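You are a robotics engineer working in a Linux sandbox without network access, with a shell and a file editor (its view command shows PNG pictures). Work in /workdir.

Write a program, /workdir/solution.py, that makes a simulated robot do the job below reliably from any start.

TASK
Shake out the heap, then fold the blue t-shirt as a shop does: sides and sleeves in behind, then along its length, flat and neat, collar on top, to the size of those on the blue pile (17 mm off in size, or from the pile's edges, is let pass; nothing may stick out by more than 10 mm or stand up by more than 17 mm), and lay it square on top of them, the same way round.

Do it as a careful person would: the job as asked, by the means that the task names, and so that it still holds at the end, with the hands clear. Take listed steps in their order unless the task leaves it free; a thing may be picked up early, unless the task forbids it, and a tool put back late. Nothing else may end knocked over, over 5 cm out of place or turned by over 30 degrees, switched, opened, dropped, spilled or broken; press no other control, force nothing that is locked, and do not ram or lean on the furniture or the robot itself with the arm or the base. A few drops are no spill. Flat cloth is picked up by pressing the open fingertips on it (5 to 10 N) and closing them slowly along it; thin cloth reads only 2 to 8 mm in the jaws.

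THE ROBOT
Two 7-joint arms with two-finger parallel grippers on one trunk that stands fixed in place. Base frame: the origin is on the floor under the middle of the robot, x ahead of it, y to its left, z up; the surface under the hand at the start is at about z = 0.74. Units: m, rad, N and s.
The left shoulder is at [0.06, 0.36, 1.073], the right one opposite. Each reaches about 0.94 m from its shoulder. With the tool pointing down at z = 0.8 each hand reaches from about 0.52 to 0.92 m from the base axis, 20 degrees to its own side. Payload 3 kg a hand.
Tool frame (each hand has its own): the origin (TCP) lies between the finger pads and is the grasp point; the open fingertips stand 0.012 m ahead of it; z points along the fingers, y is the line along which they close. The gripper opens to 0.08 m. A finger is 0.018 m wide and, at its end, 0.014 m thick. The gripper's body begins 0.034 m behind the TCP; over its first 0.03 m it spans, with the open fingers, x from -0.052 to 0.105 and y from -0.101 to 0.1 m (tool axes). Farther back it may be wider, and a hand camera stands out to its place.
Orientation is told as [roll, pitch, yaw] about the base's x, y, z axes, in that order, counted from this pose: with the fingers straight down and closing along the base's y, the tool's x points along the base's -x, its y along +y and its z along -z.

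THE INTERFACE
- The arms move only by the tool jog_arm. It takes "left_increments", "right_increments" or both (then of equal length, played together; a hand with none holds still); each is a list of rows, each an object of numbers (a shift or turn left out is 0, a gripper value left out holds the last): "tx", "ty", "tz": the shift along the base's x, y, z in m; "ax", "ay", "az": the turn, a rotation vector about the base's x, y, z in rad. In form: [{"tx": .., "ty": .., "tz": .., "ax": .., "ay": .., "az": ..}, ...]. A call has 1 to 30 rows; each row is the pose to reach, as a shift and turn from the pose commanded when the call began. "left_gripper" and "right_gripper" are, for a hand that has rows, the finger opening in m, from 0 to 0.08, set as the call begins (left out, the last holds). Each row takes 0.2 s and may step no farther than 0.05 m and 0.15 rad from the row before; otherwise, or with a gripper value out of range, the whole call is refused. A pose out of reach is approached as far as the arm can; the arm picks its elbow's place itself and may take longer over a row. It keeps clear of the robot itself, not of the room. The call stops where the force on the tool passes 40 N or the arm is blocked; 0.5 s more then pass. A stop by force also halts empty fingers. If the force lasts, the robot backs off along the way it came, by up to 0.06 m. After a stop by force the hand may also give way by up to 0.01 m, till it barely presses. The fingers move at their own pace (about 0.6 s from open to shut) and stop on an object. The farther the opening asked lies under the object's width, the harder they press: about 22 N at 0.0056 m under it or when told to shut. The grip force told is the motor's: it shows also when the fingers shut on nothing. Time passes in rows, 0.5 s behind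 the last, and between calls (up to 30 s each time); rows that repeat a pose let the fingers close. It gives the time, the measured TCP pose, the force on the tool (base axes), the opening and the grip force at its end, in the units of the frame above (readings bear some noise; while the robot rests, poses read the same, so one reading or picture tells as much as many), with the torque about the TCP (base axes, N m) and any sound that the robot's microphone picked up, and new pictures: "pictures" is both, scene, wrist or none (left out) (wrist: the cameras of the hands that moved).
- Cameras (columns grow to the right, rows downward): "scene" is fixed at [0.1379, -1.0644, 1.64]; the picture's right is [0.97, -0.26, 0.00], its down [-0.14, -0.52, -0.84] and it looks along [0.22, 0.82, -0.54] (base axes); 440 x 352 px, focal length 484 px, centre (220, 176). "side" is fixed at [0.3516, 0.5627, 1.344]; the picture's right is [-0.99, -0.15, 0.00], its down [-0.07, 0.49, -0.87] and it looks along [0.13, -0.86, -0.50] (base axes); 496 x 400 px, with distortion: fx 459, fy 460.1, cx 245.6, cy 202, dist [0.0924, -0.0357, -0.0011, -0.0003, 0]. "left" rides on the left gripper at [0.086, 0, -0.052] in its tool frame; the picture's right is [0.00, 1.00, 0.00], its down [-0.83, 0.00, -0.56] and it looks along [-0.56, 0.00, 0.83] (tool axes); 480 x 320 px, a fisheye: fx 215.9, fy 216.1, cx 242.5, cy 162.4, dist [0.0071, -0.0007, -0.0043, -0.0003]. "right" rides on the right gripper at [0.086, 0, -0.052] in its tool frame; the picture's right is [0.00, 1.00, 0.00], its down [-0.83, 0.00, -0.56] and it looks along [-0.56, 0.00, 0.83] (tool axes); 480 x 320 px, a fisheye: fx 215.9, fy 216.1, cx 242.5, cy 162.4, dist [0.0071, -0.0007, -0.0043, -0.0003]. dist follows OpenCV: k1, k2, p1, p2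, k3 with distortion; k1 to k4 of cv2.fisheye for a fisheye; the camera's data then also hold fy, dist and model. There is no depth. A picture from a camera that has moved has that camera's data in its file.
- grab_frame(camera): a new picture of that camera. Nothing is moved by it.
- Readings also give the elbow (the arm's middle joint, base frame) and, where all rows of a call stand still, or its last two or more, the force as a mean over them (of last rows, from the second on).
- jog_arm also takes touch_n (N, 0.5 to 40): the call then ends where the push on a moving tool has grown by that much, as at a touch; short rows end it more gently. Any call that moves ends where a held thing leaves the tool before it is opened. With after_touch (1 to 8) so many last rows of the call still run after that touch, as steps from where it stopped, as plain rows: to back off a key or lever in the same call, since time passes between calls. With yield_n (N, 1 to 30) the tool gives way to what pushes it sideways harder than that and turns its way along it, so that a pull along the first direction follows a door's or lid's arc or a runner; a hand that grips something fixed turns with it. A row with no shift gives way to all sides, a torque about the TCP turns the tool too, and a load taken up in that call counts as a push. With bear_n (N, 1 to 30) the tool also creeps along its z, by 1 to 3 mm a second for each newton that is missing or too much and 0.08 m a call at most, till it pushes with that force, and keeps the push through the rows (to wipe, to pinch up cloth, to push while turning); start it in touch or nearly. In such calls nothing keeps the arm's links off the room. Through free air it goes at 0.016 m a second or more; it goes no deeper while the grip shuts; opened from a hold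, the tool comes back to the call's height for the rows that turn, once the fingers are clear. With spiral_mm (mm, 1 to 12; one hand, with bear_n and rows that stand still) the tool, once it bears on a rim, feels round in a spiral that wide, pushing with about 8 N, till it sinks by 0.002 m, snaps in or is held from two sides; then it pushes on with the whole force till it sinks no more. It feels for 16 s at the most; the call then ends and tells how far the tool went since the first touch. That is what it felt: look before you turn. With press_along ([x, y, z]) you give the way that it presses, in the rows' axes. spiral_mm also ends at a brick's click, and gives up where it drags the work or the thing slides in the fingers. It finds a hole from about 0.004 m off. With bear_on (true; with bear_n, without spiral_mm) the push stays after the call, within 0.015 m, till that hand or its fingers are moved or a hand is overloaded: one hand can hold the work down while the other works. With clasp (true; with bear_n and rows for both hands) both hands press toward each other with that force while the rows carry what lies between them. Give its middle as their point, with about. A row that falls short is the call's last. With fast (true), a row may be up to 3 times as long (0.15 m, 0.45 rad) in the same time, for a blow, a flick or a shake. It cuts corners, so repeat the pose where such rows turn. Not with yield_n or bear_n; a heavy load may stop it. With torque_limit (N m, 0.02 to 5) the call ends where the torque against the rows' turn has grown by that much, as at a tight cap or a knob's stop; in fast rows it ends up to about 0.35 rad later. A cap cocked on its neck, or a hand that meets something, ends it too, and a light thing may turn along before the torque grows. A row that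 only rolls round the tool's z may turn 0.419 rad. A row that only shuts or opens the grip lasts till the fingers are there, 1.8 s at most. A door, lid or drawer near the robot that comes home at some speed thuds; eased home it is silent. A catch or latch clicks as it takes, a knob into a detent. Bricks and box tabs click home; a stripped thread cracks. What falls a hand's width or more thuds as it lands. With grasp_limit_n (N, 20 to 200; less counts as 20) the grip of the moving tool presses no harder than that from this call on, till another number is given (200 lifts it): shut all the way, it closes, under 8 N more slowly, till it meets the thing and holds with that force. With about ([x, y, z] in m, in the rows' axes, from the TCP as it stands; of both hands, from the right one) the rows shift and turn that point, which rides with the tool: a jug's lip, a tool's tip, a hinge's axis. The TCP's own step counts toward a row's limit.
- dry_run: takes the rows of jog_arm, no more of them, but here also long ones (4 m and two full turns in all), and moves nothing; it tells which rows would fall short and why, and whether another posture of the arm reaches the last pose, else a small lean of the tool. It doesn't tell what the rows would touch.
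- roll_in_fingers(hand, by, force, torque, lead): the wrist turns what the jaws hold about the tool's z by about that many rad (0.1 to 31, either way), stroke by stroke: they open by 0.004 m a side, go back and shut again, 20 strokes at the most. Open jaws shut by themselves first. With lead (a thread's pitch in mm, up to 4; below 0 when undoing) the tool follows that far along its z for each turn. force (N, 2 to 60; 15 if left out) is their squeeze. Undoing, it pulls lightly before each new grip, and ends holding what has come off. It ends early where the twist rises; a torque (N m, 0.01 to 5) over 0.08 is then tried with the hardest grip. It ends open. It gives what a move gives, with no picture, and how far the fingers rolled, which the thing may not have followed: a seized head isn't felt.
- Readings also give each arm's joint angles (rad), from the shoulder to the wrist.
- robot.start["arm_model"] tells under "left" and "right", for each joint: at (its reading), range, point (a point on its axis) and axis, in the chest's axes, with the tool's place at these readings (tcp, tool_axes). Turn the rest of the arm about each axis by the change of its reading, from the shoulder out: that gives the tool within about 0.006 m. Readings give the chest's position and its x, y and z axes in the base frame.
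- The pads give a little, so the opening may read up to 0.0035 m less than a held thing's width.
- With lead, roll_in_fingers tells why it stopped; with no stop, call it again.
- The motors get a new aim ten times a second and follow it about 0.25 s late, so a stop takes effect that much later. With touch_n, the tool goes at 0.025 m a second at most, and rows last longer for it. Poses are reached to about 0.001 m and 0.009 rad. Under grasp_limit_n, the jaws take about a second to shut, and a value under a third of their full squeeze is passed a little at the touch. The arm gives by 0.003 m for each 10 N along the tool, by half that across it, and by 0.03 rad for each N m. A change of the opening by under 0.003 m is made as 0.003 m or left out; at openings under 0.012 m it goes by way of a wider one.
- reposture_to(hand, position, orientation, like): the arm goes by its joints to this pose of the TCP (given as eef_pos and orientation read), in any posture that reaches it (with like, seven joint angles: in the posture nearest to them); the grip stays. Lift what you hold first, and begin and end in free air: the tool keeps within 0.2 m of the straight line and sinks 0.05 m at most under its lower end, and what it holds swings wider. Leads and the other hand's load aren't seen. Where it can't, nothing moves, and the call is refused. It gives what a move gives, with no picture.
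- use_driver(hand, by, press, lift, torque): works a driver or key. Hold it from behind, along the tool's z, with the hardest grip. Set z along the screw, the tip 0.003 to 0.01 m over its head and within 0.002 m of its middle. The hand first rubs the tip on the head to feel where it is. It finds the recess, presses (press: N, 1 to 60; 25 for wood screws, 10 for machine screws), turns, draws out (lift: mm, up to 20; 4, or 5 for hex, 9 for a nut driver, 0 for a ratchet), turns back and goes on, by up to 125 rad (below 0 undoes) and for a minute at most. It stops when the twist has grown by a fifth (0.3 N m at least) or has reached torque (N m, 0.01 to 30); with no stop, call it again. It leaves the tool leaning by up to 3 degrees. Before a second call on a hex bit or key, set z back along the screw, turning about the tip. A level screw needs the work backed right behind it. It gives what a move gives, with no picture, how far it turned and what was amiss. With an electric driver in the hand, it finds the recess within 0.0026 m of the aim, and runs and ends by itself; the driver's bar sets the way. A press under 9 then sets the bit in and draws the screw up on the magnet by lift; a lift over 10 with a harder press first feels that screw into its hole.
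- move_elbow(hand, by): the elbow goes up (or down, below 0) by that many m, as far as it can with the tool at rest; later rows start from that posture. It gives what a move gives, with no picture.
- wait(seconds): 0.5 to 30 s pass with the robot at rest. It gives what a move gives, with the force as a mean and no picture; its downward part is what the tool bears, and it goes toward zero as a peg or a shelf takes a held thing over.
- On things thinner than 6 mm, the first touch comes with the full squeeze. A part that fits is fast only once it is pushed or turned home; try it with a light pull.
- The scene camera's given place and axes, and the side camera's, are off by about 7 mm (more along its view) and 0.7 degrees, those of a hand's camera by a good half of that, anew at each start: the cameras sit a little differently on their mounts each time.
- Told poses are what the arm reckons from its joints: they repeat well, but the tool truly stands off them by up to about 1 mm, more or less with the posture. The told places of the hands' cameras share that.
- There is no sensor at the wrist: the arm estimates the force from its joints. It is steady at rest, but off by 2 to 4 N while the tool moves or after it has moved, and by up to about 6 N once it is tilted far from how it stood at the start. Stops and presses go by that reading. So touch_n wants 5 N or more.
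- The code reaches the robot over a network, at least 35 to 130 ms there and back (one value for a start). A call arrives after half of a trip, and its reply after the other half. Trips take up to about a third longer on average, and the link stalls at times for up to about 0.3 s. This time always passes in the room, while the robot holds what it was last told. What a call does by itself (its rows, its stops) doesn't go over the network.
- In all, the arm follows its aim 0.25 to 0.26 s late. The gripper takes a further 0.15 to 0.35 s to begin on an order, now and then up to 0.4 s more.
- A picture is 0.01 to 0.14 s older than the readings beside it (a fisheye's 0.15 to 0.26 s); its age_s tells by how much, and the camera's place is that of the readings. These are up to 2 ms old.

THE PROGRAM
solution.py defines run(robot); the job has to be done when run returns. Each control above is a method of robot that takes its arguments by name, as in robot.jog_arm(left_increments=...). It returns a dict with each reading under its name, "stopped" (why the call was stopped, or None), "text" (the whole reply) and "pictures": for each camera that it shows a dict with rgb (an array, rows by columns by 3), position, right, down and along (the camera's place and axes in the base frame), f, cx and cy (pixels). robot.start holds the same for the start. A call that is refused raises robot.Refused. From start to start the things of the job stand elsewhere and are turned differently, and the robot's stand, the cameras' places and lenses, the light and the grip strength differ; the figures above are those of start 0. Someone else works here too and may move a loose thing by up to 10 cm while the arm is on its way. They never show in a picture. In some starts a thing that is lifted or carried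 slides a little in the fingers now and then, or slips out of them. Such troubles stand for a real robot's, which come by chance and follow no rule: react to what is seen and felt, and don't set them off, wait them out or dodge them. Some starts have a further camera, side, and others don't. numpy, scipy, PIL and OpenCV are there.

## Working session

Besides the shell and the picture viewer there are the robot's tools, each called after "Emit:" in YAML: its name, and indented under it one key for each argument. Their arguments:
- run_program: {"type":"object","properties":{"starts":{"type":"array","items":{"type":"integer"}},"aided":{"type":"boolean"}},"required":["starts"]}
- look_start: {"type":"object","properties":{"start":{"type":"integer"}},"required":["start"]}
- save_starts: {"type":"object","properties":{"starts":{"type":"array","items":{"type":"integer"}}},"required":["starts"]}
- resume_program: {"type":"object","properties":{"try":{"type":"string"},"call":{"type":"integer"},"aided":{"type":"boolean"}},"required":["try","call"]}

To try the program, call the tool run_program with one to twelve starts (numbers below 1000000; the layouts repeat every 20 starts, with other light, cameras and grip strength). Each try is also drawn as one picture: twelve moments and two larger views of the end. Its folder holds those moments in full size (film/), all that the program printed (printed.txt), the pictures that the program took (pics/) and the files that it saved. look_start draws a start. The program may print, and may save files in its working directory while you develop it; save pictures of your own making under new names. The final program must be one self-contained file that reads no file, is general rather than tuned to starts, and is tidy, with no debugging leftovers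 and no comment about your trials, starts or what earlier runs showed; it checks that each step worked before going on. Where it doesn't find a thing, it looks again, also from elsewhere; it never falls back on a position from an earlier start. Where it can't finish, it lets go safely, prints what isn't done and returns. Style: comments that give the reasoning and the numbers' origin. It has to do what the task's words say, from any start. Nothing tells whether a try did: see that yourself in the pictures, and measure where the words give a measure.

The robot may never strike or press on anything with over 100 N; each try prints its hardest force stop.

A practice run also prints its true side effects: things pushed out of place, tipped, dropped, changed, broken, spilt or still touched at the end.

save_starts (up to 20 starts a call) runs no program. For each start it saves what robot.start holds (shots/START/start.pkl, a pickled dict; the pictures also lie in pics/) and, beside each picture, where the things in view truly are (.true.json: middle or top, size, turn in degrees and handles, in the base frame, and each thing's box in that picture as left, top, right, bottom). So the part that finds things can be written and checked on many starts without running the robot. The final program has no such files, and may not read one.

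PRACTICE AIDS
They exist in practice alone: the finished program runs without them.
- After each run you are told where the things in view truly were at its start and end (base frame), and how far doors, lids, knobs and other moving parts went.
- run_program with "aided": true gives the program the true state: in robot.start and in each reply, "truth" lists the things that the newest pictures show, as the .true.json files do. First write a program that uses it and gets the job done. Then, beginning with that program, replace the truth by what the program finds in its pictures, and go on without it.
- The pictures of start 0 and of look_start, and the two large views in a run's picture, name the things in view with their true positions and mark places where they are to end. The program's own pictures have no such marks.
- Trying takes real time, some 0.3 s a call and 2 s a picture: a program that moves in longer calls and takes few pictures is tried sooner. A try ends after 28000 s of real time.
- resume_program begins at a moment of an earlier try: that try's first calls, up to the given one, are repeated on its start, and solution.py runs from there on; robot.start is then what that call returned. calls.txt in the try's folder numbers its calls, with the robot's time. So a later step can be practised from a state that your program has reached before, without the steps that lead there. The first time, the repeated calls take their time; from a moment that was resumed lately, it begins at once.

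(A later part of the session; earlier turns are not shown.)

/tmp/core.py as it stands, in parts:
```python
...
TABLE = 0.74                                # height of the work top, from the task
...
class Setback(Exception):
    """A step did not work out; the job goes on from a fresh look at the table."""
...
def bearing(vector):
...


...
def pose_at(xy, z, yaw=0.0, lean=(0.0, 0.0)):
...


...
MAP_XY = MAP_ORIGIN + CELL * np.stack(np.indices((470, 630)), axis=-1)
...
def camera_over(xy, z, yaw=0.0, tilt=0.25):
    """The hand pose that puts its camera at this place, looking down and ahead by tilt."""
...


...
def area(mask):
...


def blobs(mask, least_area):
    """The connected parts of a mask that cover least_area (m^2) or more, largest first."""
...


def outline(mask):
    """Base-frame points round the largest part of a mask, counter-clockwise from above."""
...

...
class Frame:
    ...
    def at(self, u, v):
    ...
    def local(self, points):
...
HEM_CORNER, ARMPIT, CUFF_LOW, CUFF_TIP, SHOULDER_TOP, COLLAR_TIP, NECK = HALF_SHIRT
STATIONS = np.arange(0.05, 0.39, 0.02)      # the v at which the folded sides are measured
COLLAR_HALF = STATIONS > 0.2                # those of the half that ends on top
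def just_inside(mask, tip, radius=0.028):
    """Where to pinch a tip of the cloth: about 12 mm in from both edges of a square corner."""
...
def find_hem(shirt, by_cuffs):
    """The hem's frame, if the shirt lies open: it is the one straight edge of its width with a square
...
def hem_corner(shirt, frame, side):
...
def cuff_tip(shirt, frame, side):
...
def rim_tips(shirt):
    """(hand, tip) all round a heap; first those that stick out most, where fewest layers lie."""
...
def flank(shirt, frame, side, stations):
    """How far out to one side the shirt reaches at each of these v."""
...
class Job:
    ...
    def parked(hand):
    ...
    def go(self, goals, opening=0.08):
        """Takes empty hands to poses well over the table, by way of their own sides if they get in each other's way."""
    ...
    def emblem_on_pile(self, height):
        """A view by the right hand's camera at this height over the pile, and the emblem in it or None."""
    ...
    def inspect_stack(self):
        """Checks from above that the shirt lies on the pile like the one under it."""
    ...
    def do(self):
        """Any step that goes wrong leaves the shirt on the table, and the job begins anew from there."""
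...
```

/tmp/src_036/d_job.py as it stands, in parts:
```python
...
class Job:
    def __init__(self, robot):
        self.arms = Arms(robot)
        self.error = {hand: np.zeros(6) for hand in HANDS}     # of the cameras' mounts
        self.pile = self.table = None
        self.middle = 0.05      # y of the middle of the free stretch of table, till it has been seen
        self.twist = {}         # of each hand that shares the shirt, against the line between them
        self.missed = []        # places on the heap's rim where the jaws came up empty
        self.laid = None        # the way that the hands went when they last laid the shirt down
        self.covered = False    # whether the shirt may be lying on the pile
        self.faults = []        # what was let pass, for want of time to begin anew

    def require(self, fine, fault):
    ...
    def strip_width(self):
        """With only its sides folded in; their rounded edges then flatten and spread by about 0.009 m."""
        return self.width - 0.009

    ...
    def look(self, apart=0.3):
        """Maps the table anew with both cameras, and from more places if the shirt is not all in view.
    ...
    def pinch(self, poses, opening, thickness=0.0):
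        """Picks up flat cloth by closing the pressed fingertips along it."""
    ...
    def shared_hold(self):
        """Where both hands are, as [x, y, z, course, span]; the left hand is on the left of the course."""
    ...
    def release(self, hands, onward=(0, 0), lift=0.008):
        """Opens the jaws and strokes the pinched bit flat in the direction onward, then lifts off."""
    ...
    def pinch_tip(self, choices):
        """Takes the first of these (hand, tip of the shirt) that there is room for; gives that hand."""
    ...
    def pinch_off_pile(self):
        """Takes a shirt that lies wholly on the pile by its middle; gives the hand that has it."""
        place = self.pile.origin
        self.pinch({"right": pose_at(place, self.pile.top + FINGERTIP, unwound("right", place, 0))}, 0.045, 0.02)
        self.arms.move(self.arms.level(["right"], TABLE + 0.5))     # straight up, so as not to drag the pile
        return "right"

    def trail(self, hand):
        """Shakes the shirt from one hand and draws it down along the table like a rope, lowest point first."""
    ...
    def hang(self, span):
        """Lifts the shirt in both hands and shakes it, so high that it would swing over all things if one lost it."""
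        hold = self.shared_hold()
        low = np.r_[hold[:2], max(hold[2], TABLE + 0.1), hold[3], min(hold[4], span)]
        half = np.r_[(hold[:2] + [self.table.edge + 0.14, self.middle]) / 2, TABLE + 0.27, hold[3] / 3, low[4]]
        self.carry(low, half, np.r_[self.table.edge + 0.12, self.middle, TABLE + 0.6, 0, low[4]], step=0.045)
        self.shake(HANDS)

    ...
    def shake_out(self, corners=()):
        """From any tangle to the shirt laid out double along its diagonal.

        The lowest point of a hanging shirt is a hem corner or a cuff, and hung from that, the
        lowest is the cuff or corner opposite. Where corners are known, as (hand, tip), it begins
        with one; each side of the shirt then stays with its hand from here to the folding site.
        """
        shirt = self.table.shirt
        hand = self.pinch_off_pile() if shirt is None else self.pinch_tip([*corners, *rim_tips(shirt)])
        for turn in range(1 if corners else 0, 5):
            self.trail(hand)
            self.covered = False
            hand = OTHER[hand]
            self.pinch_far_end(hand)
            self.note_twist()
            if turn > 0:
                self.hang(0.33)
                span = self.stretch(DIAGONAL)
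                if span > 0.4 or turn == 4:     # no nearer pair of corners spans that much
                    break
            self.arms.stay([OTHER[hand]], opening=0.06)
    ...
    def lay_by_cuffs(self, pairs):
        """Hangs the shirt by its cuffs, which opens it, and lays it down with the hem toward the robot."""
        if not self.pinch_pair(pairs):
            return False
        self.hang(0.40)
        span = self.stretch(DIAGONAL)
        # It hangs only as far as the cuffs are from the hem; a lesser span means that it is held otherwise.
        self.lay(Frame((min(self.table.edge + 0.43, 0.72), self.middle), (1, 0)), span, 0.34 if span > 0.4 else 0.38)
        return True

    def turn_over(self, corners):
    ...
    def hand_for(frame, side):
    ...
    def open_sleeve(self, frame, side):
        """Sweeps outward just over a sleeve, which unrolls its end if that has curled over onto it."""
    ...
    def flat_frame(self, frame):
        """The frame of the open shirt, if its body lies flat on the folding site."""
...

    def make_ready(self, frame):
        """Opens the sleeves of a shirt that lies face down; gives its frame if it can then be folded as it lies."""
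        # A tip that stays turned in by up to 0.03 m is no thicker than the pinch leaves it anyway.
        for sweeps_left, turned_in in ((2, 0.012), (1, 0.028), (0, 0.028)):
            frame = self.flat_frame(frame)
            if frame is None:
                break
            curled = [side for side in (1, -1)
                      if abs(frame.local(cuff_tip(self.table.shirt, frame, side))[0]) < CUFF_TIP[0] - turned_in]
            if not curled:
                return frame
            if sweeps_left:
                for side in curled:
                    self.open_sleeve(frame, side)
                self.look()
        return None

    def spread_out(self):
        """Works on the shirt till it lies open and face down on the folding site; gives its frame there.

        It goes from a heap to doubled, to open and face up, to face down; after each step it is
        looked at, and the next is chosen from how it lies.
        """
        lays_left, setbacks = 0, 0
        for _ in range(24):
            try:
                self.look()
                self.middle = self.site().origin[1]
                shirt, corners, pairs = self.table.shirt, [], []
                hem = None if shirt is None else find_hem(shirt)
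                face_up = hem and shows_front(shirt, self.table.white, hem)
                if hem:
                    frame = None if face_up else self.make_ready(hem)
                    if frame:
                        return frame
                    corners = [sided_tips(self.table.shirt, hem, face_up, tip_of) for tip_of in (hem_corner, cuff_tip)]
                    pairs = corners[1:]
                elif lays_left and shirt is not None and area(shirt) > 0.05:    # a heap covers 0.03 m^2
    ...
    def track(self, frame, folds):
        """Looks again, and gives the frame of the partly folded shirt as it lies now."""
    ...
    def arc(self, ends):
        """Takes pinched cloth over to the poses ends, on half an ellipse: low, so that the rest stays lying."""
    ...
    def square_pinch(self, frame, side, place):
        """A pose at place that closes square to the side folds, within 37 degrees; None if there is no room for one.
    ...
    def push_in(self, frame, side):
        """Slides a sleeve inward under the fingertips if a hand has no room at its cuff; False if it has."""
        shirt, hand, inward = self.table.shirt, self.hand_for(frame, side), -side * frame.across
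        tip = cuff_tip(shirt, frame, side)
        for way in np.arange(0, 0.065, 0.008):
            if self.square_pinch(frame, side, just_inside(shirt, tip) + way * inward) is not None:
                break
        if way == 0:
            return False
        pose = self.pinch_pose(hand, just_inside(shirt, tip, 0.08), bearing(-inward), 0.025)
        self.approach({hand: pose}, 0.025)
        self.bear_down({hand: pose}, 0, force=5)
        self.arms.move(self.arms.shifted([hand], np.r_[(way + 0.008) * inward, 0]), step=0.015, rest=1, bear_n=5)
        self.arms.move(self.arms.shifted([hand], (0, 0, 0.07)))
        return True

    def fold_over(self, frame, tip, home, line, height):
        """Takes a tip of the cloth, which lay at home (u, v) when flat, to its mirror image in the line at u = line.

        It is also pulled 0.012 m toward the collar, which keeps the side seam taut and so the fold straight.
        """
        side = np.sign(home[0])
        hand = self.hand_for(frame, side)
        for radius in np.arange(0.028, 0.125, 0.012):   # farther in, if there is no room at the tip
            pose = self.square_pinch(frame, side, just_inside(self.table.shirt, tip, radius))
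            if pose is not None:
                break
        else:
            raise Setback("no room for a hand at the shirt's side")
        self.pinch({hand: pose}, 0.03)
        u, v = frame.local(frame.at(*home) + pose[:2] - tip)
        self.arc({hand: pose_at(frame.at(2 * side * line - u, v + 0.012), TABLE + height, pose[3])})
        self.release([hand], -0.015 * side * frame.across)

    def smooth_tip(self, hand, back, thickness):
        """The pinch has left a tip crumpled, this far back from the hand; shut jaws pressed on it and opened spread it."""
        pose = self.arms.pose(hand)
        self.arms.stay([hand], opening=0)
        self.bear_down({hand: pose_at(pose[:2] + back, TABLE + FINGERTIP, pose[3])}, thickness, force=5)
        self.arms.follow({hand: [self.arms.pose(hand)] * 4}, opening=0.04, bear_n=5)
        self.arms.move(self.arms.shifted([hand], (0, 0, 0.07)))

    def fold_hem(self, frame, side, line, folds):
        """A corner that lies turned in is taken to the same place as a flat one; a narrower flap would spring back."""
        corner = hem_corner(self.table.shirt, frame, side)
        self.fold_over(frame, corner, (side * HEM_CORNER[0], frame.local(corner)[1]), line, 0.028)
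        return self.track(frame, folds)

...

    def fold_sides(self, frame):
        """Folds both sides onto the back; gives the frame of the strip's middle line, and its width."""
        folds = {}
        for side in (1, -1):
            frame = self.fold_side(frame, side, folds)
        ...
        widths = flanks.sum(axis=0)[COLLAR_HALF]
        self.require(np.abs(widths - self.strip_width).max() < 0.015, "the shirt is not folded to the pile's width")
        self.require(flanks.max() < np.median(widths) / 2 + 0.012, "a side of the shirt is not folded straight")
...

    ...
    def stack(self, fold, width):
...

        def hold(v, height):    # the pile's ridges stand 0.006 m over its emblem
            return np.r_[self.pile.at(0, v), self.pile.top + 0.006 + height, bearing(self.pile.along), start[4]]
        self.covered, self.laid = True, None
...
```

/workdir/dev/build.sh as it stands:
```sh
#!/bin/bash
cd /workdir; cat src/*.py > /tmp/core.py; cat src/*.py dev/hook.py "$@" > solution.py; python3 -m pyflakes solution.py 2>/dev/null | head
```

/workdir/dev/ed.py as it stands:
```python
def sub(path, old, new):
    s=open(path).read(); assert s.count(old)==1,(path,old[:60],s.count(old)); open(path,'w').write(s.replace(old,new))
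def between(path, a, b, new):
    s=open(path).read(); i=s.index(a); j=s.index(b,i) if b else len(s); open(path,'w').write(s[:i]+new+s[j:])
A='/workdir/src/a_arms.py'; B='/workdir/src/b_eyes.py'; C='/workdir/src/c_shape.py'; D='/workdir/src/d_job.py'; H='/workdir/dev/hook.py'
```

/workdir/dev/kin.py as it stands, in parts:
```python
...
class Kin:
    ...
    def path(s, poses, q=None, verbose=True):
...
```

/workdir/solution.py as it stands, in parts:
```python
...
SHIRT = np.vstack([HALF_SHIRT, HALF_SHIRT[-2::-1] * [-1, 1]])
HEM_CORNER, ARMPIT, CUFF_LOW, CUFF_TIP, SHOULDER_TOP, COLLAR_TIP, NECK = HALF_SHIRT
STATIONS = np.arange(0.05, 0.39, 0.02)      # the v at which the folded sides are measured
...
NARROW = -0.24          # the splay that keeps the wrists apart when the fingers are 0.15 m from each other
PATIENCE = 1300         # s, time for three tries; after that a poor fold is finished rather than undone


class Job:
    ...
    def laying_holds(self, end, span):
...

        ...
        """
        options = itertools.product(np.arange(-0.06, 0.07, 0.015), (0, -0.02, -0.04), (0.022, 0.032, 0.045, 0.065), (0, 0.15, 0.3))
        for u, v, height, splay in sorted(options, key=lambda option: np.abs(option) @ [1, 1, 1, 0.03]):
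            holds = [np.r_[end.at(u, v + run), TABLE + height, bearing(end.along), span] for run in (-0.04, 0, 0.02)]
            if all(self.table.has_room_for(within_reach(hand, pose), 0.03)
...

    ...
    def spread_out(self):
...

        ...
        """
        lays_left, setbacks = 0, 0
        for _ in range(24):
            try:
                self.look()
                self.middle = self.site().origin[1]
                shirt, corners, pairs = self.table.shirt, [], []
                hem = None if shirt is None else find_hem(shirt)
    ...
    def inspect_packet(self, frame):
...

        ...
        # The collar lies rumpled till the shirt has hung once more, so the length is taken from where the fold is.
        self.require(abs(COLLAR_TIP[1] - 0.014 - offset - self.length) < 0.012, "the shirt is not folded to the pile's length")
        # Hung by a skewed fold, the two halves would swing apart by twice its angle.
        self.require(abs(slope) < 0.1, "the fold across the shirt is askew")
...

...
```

```bash
cd /workdir; cat > /tmp/e1.py <<'EOF'
import sys; sys.path.insert(0,'/workdir/dev')
from ed import *
# 1
sub(D,'''        self.covered = False    # whether the shirt may be lying on the pile
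''','''        self.by_cuffs = False   # whether they had it by its cuffs then
        self.covered = False    # whether the shirt may be lying on the pile
''')
sub(D,'''        hold = self.shared_hold()
        low = np.r_''','''        hold, self.by_cuffs = self.shared_hold(), False
        low = np.r_''')
sub(D,'''            self.trail(hand)
            self.covered = False
''','''            self.trail(hand)
            self.covered = self.by_cuffs = False
''')
sub(D,'''span, 0.34 if span > 0.4 else 0.38)
        return True''','''span, 0.34 if span > 0.4 else 0.38)
        self.by_cuffs = True
        return True''')
sub(D,'find_hem(shirt)','find_hem(shirt, self.by_cuffs)')
# 2
between(D,'    def make_ready(','    def spread_out(','''    def curled_sides(self, frame):
        """A cuff that is turned in by less than 0.028 m is no thicker than the pinch leaves it anyway."""
        return [side for side in (1, -1)
                if abs(frame.local(cuff_tip(self.table.shirt, frame, side))[0]) < CUFF_TIP[0] - 0.028]

    def make_ready(self, frame):
        """Opens the sleeves of a shirt that lies face down; gives its frame if it can then be folded as it lies."""
        frame = self.flat_frame(frame)
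        if frame and self.curled_sides(frame):
            for side in self.curled_sides(frame):
                self.open_sleeve(frame, side)
            self.look()
            frame = self.flat_frame(frame)
        return frame if frame and not self.curled_sides(frame) else None

''')
# 3
between(D,'    def fold_over(','    def smooth_tip(','''    def fold_over(self, frame, tip, home, goal, height):
        """Takes a tip of the cloth, which lay at home (u, v) when flat, over a fold that is to lie goal from the middle.

        It is also pulled 0.012 m toward the collar, which keeps the side seam taut and so the fold straight.
        """
        side = np.sign(home[0])
        hand = self.hand_for(frame, side)
        for radius in np.arange(0.028, 0.125, 0.012):   # farther in, if there is no room at the tip
            pose = self.square_pinch(frame, side, just_inside(self.table.shirt, tip, radius))
            if pose is not None:
                break
        else:
            raise Setback("no room for a hand at the shirt's side")
        self.pinch({hand: pose}, 0.03)
        # The hand goes to its mirror image in a line outside the fold, because the pinch takes up cloth:
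        # measured on this knit, the more the thicker it reads in the jaws and the more askew they close.
        bite = min(self.arms.state[hand + "_width"], 0.0065)
        line = goal + 3.5 * bite + 0.009 * abs(np.sin(pose[3] - bearing(frame.along)))
        u, v = frame.local(frame.at(*home) + pose[:2] - tip)
        self.arc({hand: pose_at(frame.at(2 * side * line - u, v + 0.012), TABLE + height, pose[3])})
        self.release([hand], -0.015 * side * frame.across)

''')
between(D,'    def fold_hem(','    def fold_sides(','''    def fold_hem(self, frame, side, folds):
        """A corner that lies turned in is taken to the same place as a flat one; a narrower flap would spring back.

        The hem comes out 0.006 m a side narrower than asked, and so hides under the collar half later.
        """
        corner = hem_corner(self.table.shirt, frame, side)
        self.fold_over(frame, corner, (side * HEM_CORNER[0], frame.local(corner)[1]), self.strip_width / 2, 0.028)
        return self.track(frame, folds)

    def fold_side(self, frame, side, folds):
        """Folds in one side, by its hem corner and then by its sleeve; gives the shirt's frame after that."""
        goal, height = self.strip_width / 2, 0.033
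        if folds:   # the second fold makes up for what the first has missed by, and ends on top of its sleeve
            goal -= np.clip(np.median(folds[-side][COLLAR_HALF]) - goal, -0.01, 0.01)
            height += 0.006
        folds[side] = None

        def cuff_reach():
            return abs(frame.local(cuff_tip(self.table.shirt, frame, side))[0])
        reach = cuff_reach()
        frame = self.fold_hem(frame, side, folds)
        # A sleeve may lie askew or slack, so only a tip that stays turned in counts as shorter. Its end is
        # put 0.019 m toward the hem, which tapers the shoulders by the 0.01 m that they flare on the pile.
        cuff = side * min(max(reach, cuff_reach()), CUFF_TIP[0] + 0.005), CUFF_TIP[1] - 0.019
        for _ in range(3):
            if not self.push_in(frame, side):
                break
            frame = self.track(frame, folds)
        self.fold_over(frame, cuff_tip(self.table.shirt, frame, side), cuff, goal, height)
        self.smooth_tip(self.hand_for(frame, side), 0.01 * side * frame.across, height - 0.028)
        frame = self.track(frame, folds)
        if flank(self.table.shirt, frame, side, STATIONS[:2]).max() > goal + 0.025:     # the hem corner has sprung back
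            frame = self.fold_hem(frame, side, folds)
        folds[side] = flank(self.table.shirt, frame, side, STATIONS)
        return frame

''')
# 4
sub(D,'''spread by about 0.009 m."""
        return self.width - 0.009''','''spread by about 0.012 m."""
        return self.width - 0.012''')
sub(D,'''self.require(np.abs(widths - self.strip_width).max() < 0.015,''','''self.require(np.abs(widths - self.strip_width).max() < 0.017,''')
# 5
sub(D,'(way + 0.008) * inward','(way + 0.015) * inward')
# 6
sub(D,'''        hand = self.pinch_off_pile() if shirt is None else self.pinch_tip([*corners, *rim_tips(shirt)])
''','''        on_pile = shirt is None or self.covered and area(shirt) < 0.02      # with less than half a packet beside it
        hand = self.pinch_off_pile() if on_pile else self.pinch_tip([*corners, *rim_tips(shirt)])
''')
sub(D,'Takes a shirt that lies wholly on the pile','Takes a shirt that lies on the pile')
# 7
sub(D,'''        def hold(v, height):    # the pile's ridges stand 0.006 m over its emblem
            return np.r_[self.pile.at(0, v),''','''        # The pile's ridges stand 0.006 m over its emblem, and the packet's left shoulder flares 0.006 m more than its right.
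        def hold(v, height):
            return np.r_[self.pile.at(-0.003, v),''')
EOF
python3 /tmp/e1.py; grep -n "inspect_stack" -A14 src/d_job.py | head -40; cat dev/hook.py | head -120
```

```text
734:    def inspect_stack(self):
735-        """Checks from above that the shirt lies on the pile like the one under it."""
736-        pile = self.pile
737-        self.go({"right": camera_over(pile.origin, 1.12, tilt=0.2), "left": self.parked("left")})
738-        view, emblem = self.emblem_on_pile(0.02)
739-        self.require(emblem is not None and np.linalg.norm(emblem - pile.emblem) < 0.035,
740-                     "the shirt does not lie on the pile with its front in place")
741-        cloth = blobs(view.cloth & (np.linalg.norm(MAP_XY - pile.origin, axis=-1) < 0.22), 0)
742-        u, v = pile.local(outline(cloth[0])) if cloth else (np.inf, np.inf)
743-        self.require(max(np.max(np.abs(u)) - self.width / 2, np.max(np.abs(v)) - self.length / 2) < 0.018,
744-                     "the shirt stands out over the pile's edge")
745-
746-    def do(self):
747-        """Any step that goes wrong leaves the shirt on the table, and the job begins anew from there."""
748-        self.measure_pile(self.calibrate())
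--
754:                return self.inspect_stack()
755-            except Setback as setback:
756-                print(f"Beginning anew: {setback}.")
757-                self.faults.clear()
758-                self.let_go()
759-        raise GiveUp("no fold came out right")
760-
761-
762-def run(robot):
763-    job = Job(robot)
764-    try:
765-        job.do()
766-        print("Not fully done: " + "; ".join(job.faults) + "." if job.faults else "The shirt lies folded on the pile.")
767-    except (Setback, GiveUp) as reason:
768-        print(f"Not done: the shirt is not folded on the pile, because {reason}.")


# ---- development logging (not part of the final program)
import time as _time, json as _json
_LOG = open('log.txt', 'w'); _T0 = _time.time(); _N = [0]
def log(*a): print(*a, file=_LOG, flush=True)
_call = Arms.call
def _logged(self, name, **kw):
    try: res = _call(self, name, **kw)
    except Setback as e:
        _N[0] += 1; log(f'[{_N[0]}] REFUSED', e); raise
    _N[0] += 1; s = self.state
    import sys
    f = sys._getframe(1); chain = []
    while f is not None and len(chain) < 8:
        if f.f_code.co_name not in ('follow', 'move', 'dash', 'stay', 'run', '<module>', '<dictcomp>', 'wrapper'): chain.append(f.f_code.co_name)
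        if f.f_code.co_name == 'run': break
        f = f.f_back
    if name == 'grab_frame': log(f"[{_N[0]}] snap {kw['camera']} {'<'.join(chain[:3])}")
    else:
        log(f"[{_N[0]}] {'<'.join(chain[:3])} {name if name != 'jog_arm' else ''} t={s['time']} real={_time.time()-_T0:.0f}", *[f"{h[0].upper()}{np.round(self.pose(h), 3).tolist()} w={s[h+'_width']} F={s[h+'_contact_force']}" for h in HANDS if h + '_increments' in kw or kw.get('hand') == h], 'STOP ' + str(res['stopped']) if res.get('stopped') else '')
        extra = [l for l in res['text'].split('\n') if l and not l.startswith(('time', 'left_', 'right_', 'chest', 'pictures', 'truth', 'left joints', 'right joints', 'stops so'))]
        if extra: log('      TEXT', extra)
        log('      Q', s['left_joint angles'], s['right_joint angles'])
    t = res.get('truth')
    if t and name == 'grab_frame':
        for o in (t['things'] if isinstance(t, dict) else t):
            if 't-shirt' in o['name']: log('   TRUTH', _json.dumps({k: v for k, v in o.items() if k != 'box'}))
    return res
Arms.call = _logged
def overlay(job, tag='', pts=()):
    try:
        T = job.table; V = T._views
        near = np.argmin([np.abs(MAP_XY[..., 1] - v.eye[1]) + 9 * ~v.seen + 1e-3 * i for i, v in enumerate(V)], axis=0)
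        im = np.clip(np.take_along_axis(np.stack([v.colour for v in V]), near[None, ..., None], 0)[0], 0, 255).astype(np.uint8)[..., ::-1].copy()
        np.savez_compressed('map_%03d.npz' % _N[0], im=im, shirt=T.shirt if T.shirt is not None else T.things & False, things=T.things, white=T.white, edge=T.edge, middle=job.middle)
    except Exception as e: log('overlay failed', e)
_tinit = Table.__init__
def _tinit2(self, views, *a): self._views = views; _tinit(self, views, *a)
Table.__init__ = _tinit2
class OutOfTime(Exception): pass
_LIMIT = [3500]
def mm(a): return np.round(1000 * np.asarray(a, float)).astype(int).tolist()
def _wrap(name):
    f = getattr(Job, name)
    def wrapper(self, *a, **k):
        if name in ('shake_out', 'lay_by_cuffs', 'turn_over') and _time.time() - _T0 > _LIMIT[0]: raise OutOfTime
        if name not in ('look', 'flat_frame', 'track', 'stretch', 'inspect_packet', 'fold_over', 'require', 'emblem_on_pile'): log(f'>>> {name} at call {_N[0]} t={self.arms.state["time"]}', *(['sided'] if name == 'shake_out' and a and a[0] else [a[1]] if name in ('open_sleeve', 'push_in') else []))
        try: r = f(self, *a, **k)
        except Setback as e:
            log(f'!!! {name} at call {_N[0]}: {e}'); raise
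        if name == 'look': overlay(self); log(f'=== look at call {_N[0]} area={0 if self.table.shirt is None else area(self.table.shirt):.4f}')
        if name == 'calibrate': log('    ERROR', _json.dumps({h: e.round(5).tolist() for h, e in self.error.items()}))
        if name == 'fold_sides': log('    STRIP', mm(r[0].origin), 'width', mm(r[1]), mm(strip_axis(self.table.shirt, r[0])[1].sum(0)), 'off', mm(np.diff(strip_axis(self.table.shirt, r[0])[1], axis=0)[0] / 2))
        if name == 'fold_over': log('    OVER tip', mm(a[0].local(a[1])), 'home', mm(a[2]), 'line', mm(a[3]), 'end', mm(a[0].local(self.arms.pose(self.hand_for(a[0], np.sign(a[2][0])))[:2])), 'yaw off', round(float(np.degrees(wrap(self.arms.pose(self.hand_for(a[0], np.sign(a[2][0])))[3] - bearing(-a[0].along))))))
        if name == 'stretch': log(f'    -> span {r:.3f}')
        if name == 'measure_pile': log('    PILE', _json.dumps({k: np.round(v, 4).tolist() for k, v in vars(self.pile).items()}))
        if name == 'flat_frame':
            fr, mis = settle(self.table.shirt, a[0], firm_edges({})); log('    -> flat' if r else '    -> notflat', round(np.degrees(wrap(bearing(fr.along) - np.pi))), mm([np.percentile(abs(mis), 90), abs(mis).max()]), mm([abs(fr.local(cuff_tip(self.table.shirt, fr, s))[0]) for s in (1, -1)]), 'hem', mm([fr.local(hem_corner(self.table.shirt, fr, s))[1] for s in (1, -1)]))
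        if name in ('turn_over', 'lay_by_cuffs') and not r: log('    -> no pair')
        if name in ('track', 'spread_out'):
            log('    FRAME', _N[0], mm(r.origin), round(np.degrees(wrap(bearing(r.along) - np.pi)), 1), list(a[1]) if a else '')
            for s in (1, -1): log('    FLANK', s, mm(flank(self.table.shirt, r, s, np.arange(0.01, 0.41, 0.03))))
        if name == 'require' and not a[0]: log('!!! fault', a[1])
        if name == 'emblem_on_pile':
            log('    EMBLEM', a[0], None if r[1] is None else mm(self.pile.local(r[1])), mm(self.pile.local(self.pile.emblem)))
            if a[0]:
                u, v = self.pile.local(outline(blobs(r[0].cloth & (np.linalg.norm(MAP_XY - self.pile.origin, axis=-1) < 0.22), 0)[0])); log('    ONPILE', mm([u.min(), u.max(), v.min(), v.max()]))
        if name == 'inspect_packet':
            u, v = r[0].local(outline(self.table.shirt)); log('    PACKET', mm([u.min(), u.max(), v.min(), v.max()]))
        if name == 'inspect_packet': log('    FOLD', mm(r[0].origin), round(np.degrees(bearing(r[0].along)), 1), 'width', mm(r[1]), 'at v', mm(a[0].local(r[0].origin)), 'skew', round(np.degrees(wrap(bearing(r[0].along) - bearing(-a[0].along))), 1))
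        return r
    setattr(Job, name, wrapper)
for _n in 'look flat_frame track stretch measure_pile calibrate shake_out spread_out lay_by_cuffs turn_over let_go fold_sides fold_side fold_length inspect_packet require emblem_on_pile inspect_stack stack open_sleeve push_in fold_over'.split():
    if hasattr(Job, _n): _wrap(_n)
_shows = shows_front
def shows_front(shirt, white, hem):
    r = _shows(shirt, white, hem); log('    -> ' + ('U' if r else 'D'), round(np.degrees(bearing(hem.along)))); return r
```

```bash
cd /workdir; cat > /tmp/e2.py <<'EOF'
import sys; sys.path.insert(0,'/workdir/dev')
from ed import *
between(D,'    def inspect_stack(','    def do(','''    def inspect_stack(self):
        """Checks from above that the shirt lies on the pile like the one under it; gives a line that tells how well."""
        pile = self.pile
        self.go({"right": camera_over(pile.origin, 1.12, tilt=0.2), "left": self.parked("left")})
        view, emblem = self.emblem_on_pile(0.02)
        self.require(emblem is not None and np.linalg.norm(emblem - pile.emblem) < 0.035,
                     "the shirt does not lie on the pile with its front in place")
        cloth = blobs(view.cloth & (np.linalg.norm(MAP_XY - pile.origin, axis=-1) < 0.22), 0)
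        if not cloth:
            raise Setback("the pile is no longer in its place")
        u, v = pile.local(outline(cloth[0]))
        # The whole pile is 0.012 by 0.016 m larger than its top shirt showed.
        over = max(np.abs(u).max() - pile.width / 2 - 0.006, np.abs(v).max() - pile.length / 2 - 0.008)
        self.require(over < 0.017, "the shirt stands out over the pile's edge")
        return (f"The stack measures {1000 * np.ptp(u):.0f} by {1000 * np.ptp(v):.0f} mm "
                f"and stands {1000 * max(over, 0):.0f} mm at most over the pile's edges.")

''')
sub(D,'''        job.do()
        print("Not fully done: " + "; ".join(job.faults) + "." if job.faults else "The shirt lies folded on the pile.")
''','''        measures = job.do()
        print("Not fully done: " + "; ".join(job.faults) + "." if job.faults else "The shirt lies folded on the pile.", measures)
''')
EOF
python3 /tmp/e2.py; dev/build.sh dev/x4.py; cat dev/x4.py; cat dev/fake.py | head -60; time python3 dev/fake.py 2>&1 | tail -20
```

```text
def views(job, tag):
    p = job.pile; log('VIEWS', tag, _N[0])
    job.picture('right')
    job.go({'right': pose_at((0.45, -0.5), 1.1)})
    job.go({'left': camera_over(p.origin + [0.0, 0.33], 0.93, -QUARTER, 1.25)}); job.picture('left')

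_LIMIT[0] = 7500
_inspect = Job.inspect_stack
def _inspect_and_view(self):
    _inspect(self); views(self, 'laid')
Job.inspect_stack = _inspect_and_view
_run = run
def run(robot):
    try: _run(robot)
    except OutOfTime: log('!!! out of time'); print('cut short for real time')
"""A kinematic stand-in for the robot, with a drawn table, to catch crashes before a real run."""
import sys, os, pickle, copy; sys.path[:0] = ['/workdir', '/workdir/dev']; os.makedirs('/tmp/fake', exist_ok=True); os.chdir('/tmp/fake')
import numpy as np, cv2, solution as S
from scipy.spatial.transform import Rotation as Rot
ST = pickle.load(open('/workdir/shots/0/start.pkl', 'rb'))
BLUE, WOOD, WHITE = (55, 90, 160), (200, 150, 90), (230, 228, 220)
def inpoly(P, poly):
    m = S.polygon_mask(poly); return S.sample(m, P)
class Fake:
    class Refused(Exception): pass
    def __init__(s, shapes):
        s.start = copy.deepcopy(ST); s.st = {k: v for k, v in s.start.items() if k != 'pictures'}; s.shapes = shapes; s.k = 0; s.stopped = None
        for h in S.HANDS: s.st[h + '_joint angles'] = [0] * 7
    def R(s, h): return Rot.from_euler('xyz', s.st[h + '_orientation']).as_matrix() @ S.FINGERS_DOWN
    def out(s, **k): return {**copy.deepcopy(s.st), 'stopped': None, 'text': '', **k}
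    def jog_arm(s, **a):
        held = all(0.001 < s.st[h + '_width'] < 0.02 for h in S.HANDS); anyheld = any(0.001 < s.st[h + '_width'] < 0.02 for h in S.HANDS)
        for h in S.HANDS:
            rows = a.get(h + '_increments')
            if not rows: continue
            assert len(rows) <= 30
            last = np.zeros(6); k = 3 if a.get('fast') else 1
            for r in rows:
                v = np.array([r[c] for c in ('tx', 'ty', 'tz', 'ax', 'ay', 'az')])
                assert np.linalg.norm(v[:3] - last[:3]) <= 0.05 * k + 1e-6, ('long', v, last)
                assert (Rot.from_rotvec(v[3:]) * Rot.from_rotvec(last[3:]).inv()).magnitude() <= 0.15 * k + 1e-6, ('turn', v, last)
                last = v
            if 'touch_n' in a: last = last * 0.7
            R = Rot.from_rotvec(last[3:]).as_matrix() @ s.R(h)
            s.st[h + '_eef_pos'] = (np.array(s.st[h + '_eef_pos']) + last[:3]).tolist(); s.st[h + '_orientation'] = Rot.from_matrix(R @ S.FINGERS_DOWN).as_euler('xyz').tolist()
            if h + '_gripper' in a: s.st[h + '_width'] = max(a[h + '_gripper'], 0.004 * ('grasp_limit_n' in a))
        if anyheld and not any(0.001 < s.st[h + '_width'] < 0.02 for h in S.HANDS): s.k += 1
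        s.st['time'] = round(s.st['time'] + 0.2 * len(rows or a.get('left_increments')) + 0.5, 1)
        return s.out(stopped='touch' if 'touch_n' in a else None)
    def reposture_to(s, **a): return s.out()
    def wait(s, **a): return s.out()
    def grab_frame(s, camera):
        p = dict(ST['pictures'][camera]); R = s.R(camera); p['position'] = np.array(s.st[camera + '_eef_pos']) + R @ S.CAMERA_ON_HAND
        c, n = np.cos(S.CAMERA_SLANT), np.sin(S.CAMERA_SLANT)
        p['right'], p['down'], p['along'] = R[:, 1], R @ [-c, 0, -n], R @ [-n, 0, c]
        u, v = np.meshgrid((np.arange(480) - p['cx']) / p['f'], (np.arange(320) - p['cy']) / p['fy']); t = np.hypot(u, v) + 1e-9
        d = (np.sin(t) / t)[..., None] * (u[..., None] * p['right'] + v[..., None] * p['down']) + np.cos(t)[..., None] * p['along']
        def hit(z): return p['position'][:2] + d[..., :2] * ((z - p['position'][2]) / np.minimum(d[..., 2:], -1e-3))
        P = hit(0.74); im = np.full((320, 480, 3), 150, np.uint8); im[(P[..., 0] > 0.255) & (P[..., 0] < 0.895) & (P[..., 1] > -0.52)] = WOOD
        im[(P[..., 0] > 0.3) & (P[..., 0] < 0.7) & (P[..., 1] > 0.345)] = (30, 130, 120); im[(P[..., 0] > 0.64) & (P[..., 0] < 0.87) & (P[..., 1] < -0.22)] = WHITE
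        polys, ball = s.shapes[min(s.k, len(s.shapes) - 1)]
        for q in polys: im[inpoly(P, q)] = BLUE
        if ball is not None: im[np.linalg.norm(P - ball, axis=-1) < 0.046] = WHITE
        P = hit(0.777); F = S.Frame((0.44, -0.33), S.heading(0.2)); u, v = F.local(P)
        im[(abs(u) < 0.088) & (abs(v) < 0.107)] = BLUE; im[np.hypot(u, v + 0.033) < 0.046] = WHITE; im[(abs(u) < 0.055) & (abs(v + 0.095) < 0.006)] = WHITE
        p['rgb'] = cv2.GaussianBlur(im, (0, 0), 0.7); return s.out(pictures={camera: p})
def flat(o, a, up):
    F = S.Frame(o, S.heading(a)); return [F.at(*S.SHIRT.T)], (F.at(0, 0.3) if up else None)
if __name__ == '__main__':
    heap = ([np.array([[0.35, -0.15], [0.5, -0.15], [0.53, 0], [0.4, 0.05]])], None)
    diag = ([np.array([[0.64, -0.19], [0.33, -0.04], [0.38, 0.17], [0.53, 0.27], [0.64, 0.31]])], None)
    X = flat((0.72, 0.05), np.pi, False); F = S.Frame((0.72, 0.05), (-1, 0))
    def cut(lo, hi, v0=0): return [F.at(np.clip(S.SHIRT[:, 0], lo, hi), np.maximum(S.SHIRT[:, 1], v0))], None
    pack = ([F.at(np.array([-0.09, 0.09, 0.09, -0.09]), np.array([0, 0, 0.205, 0.205]))], F.at(0, 0.11))
    shapes = [heap, diag, flat((0.35, 0.05), 0, False), diag, flat((0.35, 0.05), 0, True), X, X, cut(-1, 0.09), cut(-1, 0.09), cut(-0.09, 0.09), pack, ([], None)]
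=== look at call 267 area=0.0731
    FRAME 267 [722, 48] -0.1 [1, -1]
    FLANK 1 [86, 86, 86, 86, 86, 86, 86, 86, 86, 86, 84, 84, 87, 79]
    FLANK -1 [90, 90, 90, 90, 90, 90, 90, 90, 90, 90, 90, 90, 87, 83]
    STRIP [722, 50] width 176 [176, 176, 176, 176, 176, 176, 176, 176, 176, 176, 176, 174, 174, 174, 174, 176, 174] off [0, 0, 0, 0, 0, 0, 0, 0, 0, 0, 0, -1, 1, 1, 1, 0, -1]
>>> fold_length at call 267 t=361.4
=== look at call 281 area=0.0366
    PACKET [-90, 90, 0, 204]
    FOLD [516, 50] -0.0 width 180 at v [0, 206] skew 0.0
>>> stack at call 281 t=381.6
>>> measure_pile at call 281 t=381.6
    PILE {"origin": [0.4406, -0.3297], "along": [0.9799, 0.1994], "across": [-0.1994, 0.9799], "width": 0.1748, "length": 0.2136, "top": 0.7766, "emblem": [0.4077, -0.3366]}
    EMBLEM 0 [0, -34] [0, -34]
>>> inspect_stack at call 298 t=420.3
    EMBLEM 0.02 [0, -32] [0, -34]
    ONPILE [-83, 83, -102, 101]
VIEWS laid 301
[305] snap left picture<views<_inspect_and_view
[306] go  t=427.2 real=13 L[0.45, 0.42, 1.08, 0.0, -0.0, 0.0] w=0.08 F=[0.0, 0.0, 0.0] R[0.45, -0.42, 1.08, 0.0, 0.0, 0.0] w=0.08 F=[0.0, 0.0, 0.0] 
The shirt lies folded on the pile. None
real	0m14.155s
user	0m14.309s
sys	0m0.949s
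```

```bash
cd /workdir; cat > /tmp/e3.py <<'EOF'
import sys; sys.path.insert(0,'/workdir/dev')
from ed import *
sub(D,'''rather than undone
''','''rather than undone
ENDURANCE = 2200        # s, time for five; after that a shirt that will not open is left lying
''')
sub(D,'''        for _ in range(24):
            try:
                self.look()''','''        for _ in range(24):
            if self.arms.state["time"] > ENDURANCE:
                break
            try:
                self.look()''')
EOF
python3 /tmp/e3.py; cat src/*.py > solution.py; python3 -m pyflakes solution.py; time python3 dev/fake.py 2>&1 | tail -5; grep -n "open(\|import " solution.py; awk 'length>125' solution.py | wc -l; cp solution.py /tmp/solution_037.py; rm -rf /tmp/src_037; cp -r src /tmp/src_037
```

```text
    ONPILE [-83, 83, -102, 101]
VIEWS laid 301
[305] snap left picture<views<_inspect_and_view
[306] go  t=427.2 real=13 L[0.45, 0.42, 1.08, 0.0, -0.0, 0.0] w=0.08 F=[0.0, 0.0, 0.0] R[0.45, -0.42, 1.08, 0.0, 0.0, 0.0] w=0.08 F=[0.0, 0.0, 0.0] 
The shirt lies folded on the pile. The stack measures 167 by 203 mm and stands 0 mm at most over the pile's edges.
9:import itertools
10:from contextlib import suppress
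12:import cv2
13:import numpy as np
14:from scipy.ndimage import map_coordinates
15:from scipy.optimize import least_squares
16:from scipy.spatial.transform import Rotation
3
python3.13: No module named pyflakes

real	0m12.405s
user	0m13.928s
sys	0m0.946s
```

```bash
cd /workdir; cat > dev/lint.py <<'EOF'
import ast, builtins, symtable, re, sys, inspect
src=open('/workdir/solution.py').read(); sys.path.insert(0,'/workdir'); import solution as S
def walk(t):
    for s in t.get_symbols():
        if s.is_global() and s.is_referenced() and not hasattr(S,s.get_name()) and not hasattr(builtins,s.get_name()): print('undefined',s.get_name(),t.get_name())
        if t.get_type()=='function' and s.is_local() and not s.is_referenced() and s.get_name() not in('_','self') and not any(s.get_name() in [x.get_name() for x in c.get_symbols()] for c in t.get_children()): print('unused',s.get_name(),t.get_name())
    for c in t.get_children(): walk(c)
walk(symtable.symtable(src,'s','exec'))
tree=ast.parse(src)
for n in ast.walk(tree):
    if isinstance(n,ast.FunctionDef) and len(re.findall(r'\b'+n.name+r'\b',src))<2: print('never used',n.name)
for n in tree.body:
    if isinstance(n,ast.Assign):
        for t in ast.walk(n.targets[0]):
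            if isinstance(t,ast.Name) and len(re.findall(r'\b'+t.id+r'\b',src))<2: print('never used',t.id)
for c in tree.body:
    if isinstance(c,ast.ClassDef):
        K=getattr(S,c.name)
        for n in ast.walk(c):
            if isinstance(n,ast.Call) and isinstance(n.func,ast.Attribute) and isinstance(n.func.value,ast.Name) and n.func.value.id=='self':
                f=inspect.getattr_static(K,n.func.attr,None)
                if f is None: print('no method',n.func.attr); continue
                if any(isinstance(a,ast.Starred) for a in n.args) or any(k.arg is None for k in n.keywords): continue
                a=[0]*len(n.args)+([] if isinstance(f,staticmethod) else [0])
                try: inspect.signature(getattr(K,n.func.attr)).bind(*a,**{k.arg:0 for k in n.keywords})
                except TypeError as e: print('bad call',n.func.attr,n.lineno,e)
for n in ast.walk(tree):
    if isinstance(n,ast.Call) and isinstance(n.func,ast.Name) and inspect.isfunction(getattr(S,n.func.id,None)) and not any(isinstance(a,ast.Starred) for a in n.args):
        try: inspect.signature(getattr(S,n.func.id)).bind(*n.args,**{k.arg:0 for k in n.keywords})
        except TypeError as e: print('bad call',n.func.id,n.lineno,e)
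EOF
python3 dev/lint.py; awk 'length>125 {print NR": "length}' solution.py
```

```text
undefined x top
undefined y top
unused .0 genexpr
unused start rows
unused axes rows
unused .0 genexpr
unused .0 genexpr
unused count line
unused .0 genexpr
unused rest move
unused leg move
unused shift shifted
unused z level
unused least_area blobs
unused labels blobs
unused corners shadow_of
unused .0 genexpr
unused .0 genexpr
unused pile shirt_in
unused middle __init__
unused .0 genexpr
unused .0 genexpr
unused centre rim_tips
unused rim rim_tips
unused shirt sided_tips
unused hem sided_tips
unused face_up sided_tips
unused tip_of sided_tips
unused laid loose_pairs
unused side flank
unused u flank
unused v flank
unused x look
unused tilt look
unused spread look
unused x site
unused thickness bear_down
unused .0 genexpr
unused lift genexpr
unused .0 genexpr
unused .0 genexpr
unused course note_twist
unused splay carry
unused up shake
unused down shake
unused .0 genexpr
unused .0 genexpr
unused end laying_holds
unused span laying_holds
unused u laying_holds
unused v laying_holds
unused height laying_holds
unused .0 genexpr
unused .0 genexpr
unused .0 genexpr
unused frame curled_sides
unused rise arc
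unused .0 genexpr
unused yaw stack
unused .0 genexpr
never used CUFF_LOW
1056: 131
1374: 127
1448: 129
```

```bash
cd /workdir; cat > /tmp/e4.py <<'EOF'
import sys; sys.path.insert(0,'/workdir/dev')
from ed import *
sub(C,'ARMPIT, CUFF_LOW, CUFF_TIP','ARMPIT, _, CUFF_TIP')
sub(D,'''        options = itertools.product(np.arange(-0.06, 0.07, 0.015), (0, -0.02, -0.04), (0.022, 0.032, 0.045, 0.065), (0, 0.15, 0.3))
''','''        options = itertools.product(np.arange(-0.06, 0.07, 0.015), (0, -0.02, -0.04),
                                    (0.022, 0.032, 0.045, 0.065), (0, 0.15, 0.3))
''')
sub(D,'''- offset - self.length) < 0.012, "the shirt is not folded to the pile's length")''','''- offset - self.length) < 0.012,
                     "the shirt is not folded to the pile's length")''')
sub(D,'''        print("Not fully done: " + "; ".join(job.faults) + "." if job.faults else "The shirt lies folded on the pile.", measures)
''','''        verdict = "Not fully done: " + "; ".join(job.faults) if job.faults else "The shirt lies folded on the pile"
        print(f"{verdict}. {measures}")
''')
EOF
python3 /tmp/e4.py; cat src/*.py > solution.py; rm -f /tmp/fake/log.txt; python3 dev/fake.py 2>&1 | tail -3; cp solution.py /tmp/solution_037.py; rm -rf /tmp/src_037; cp -r src /tmp/src_037
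```

```text
grep: /tmp/fake/log.txt: No such file or directory
grep: /tmp/fake/log.txt: No such file or directory
The shirt lies folded on the pile. The stack measures 167 by 203 mm and stands 0 mm at most over the pile's edges.
```

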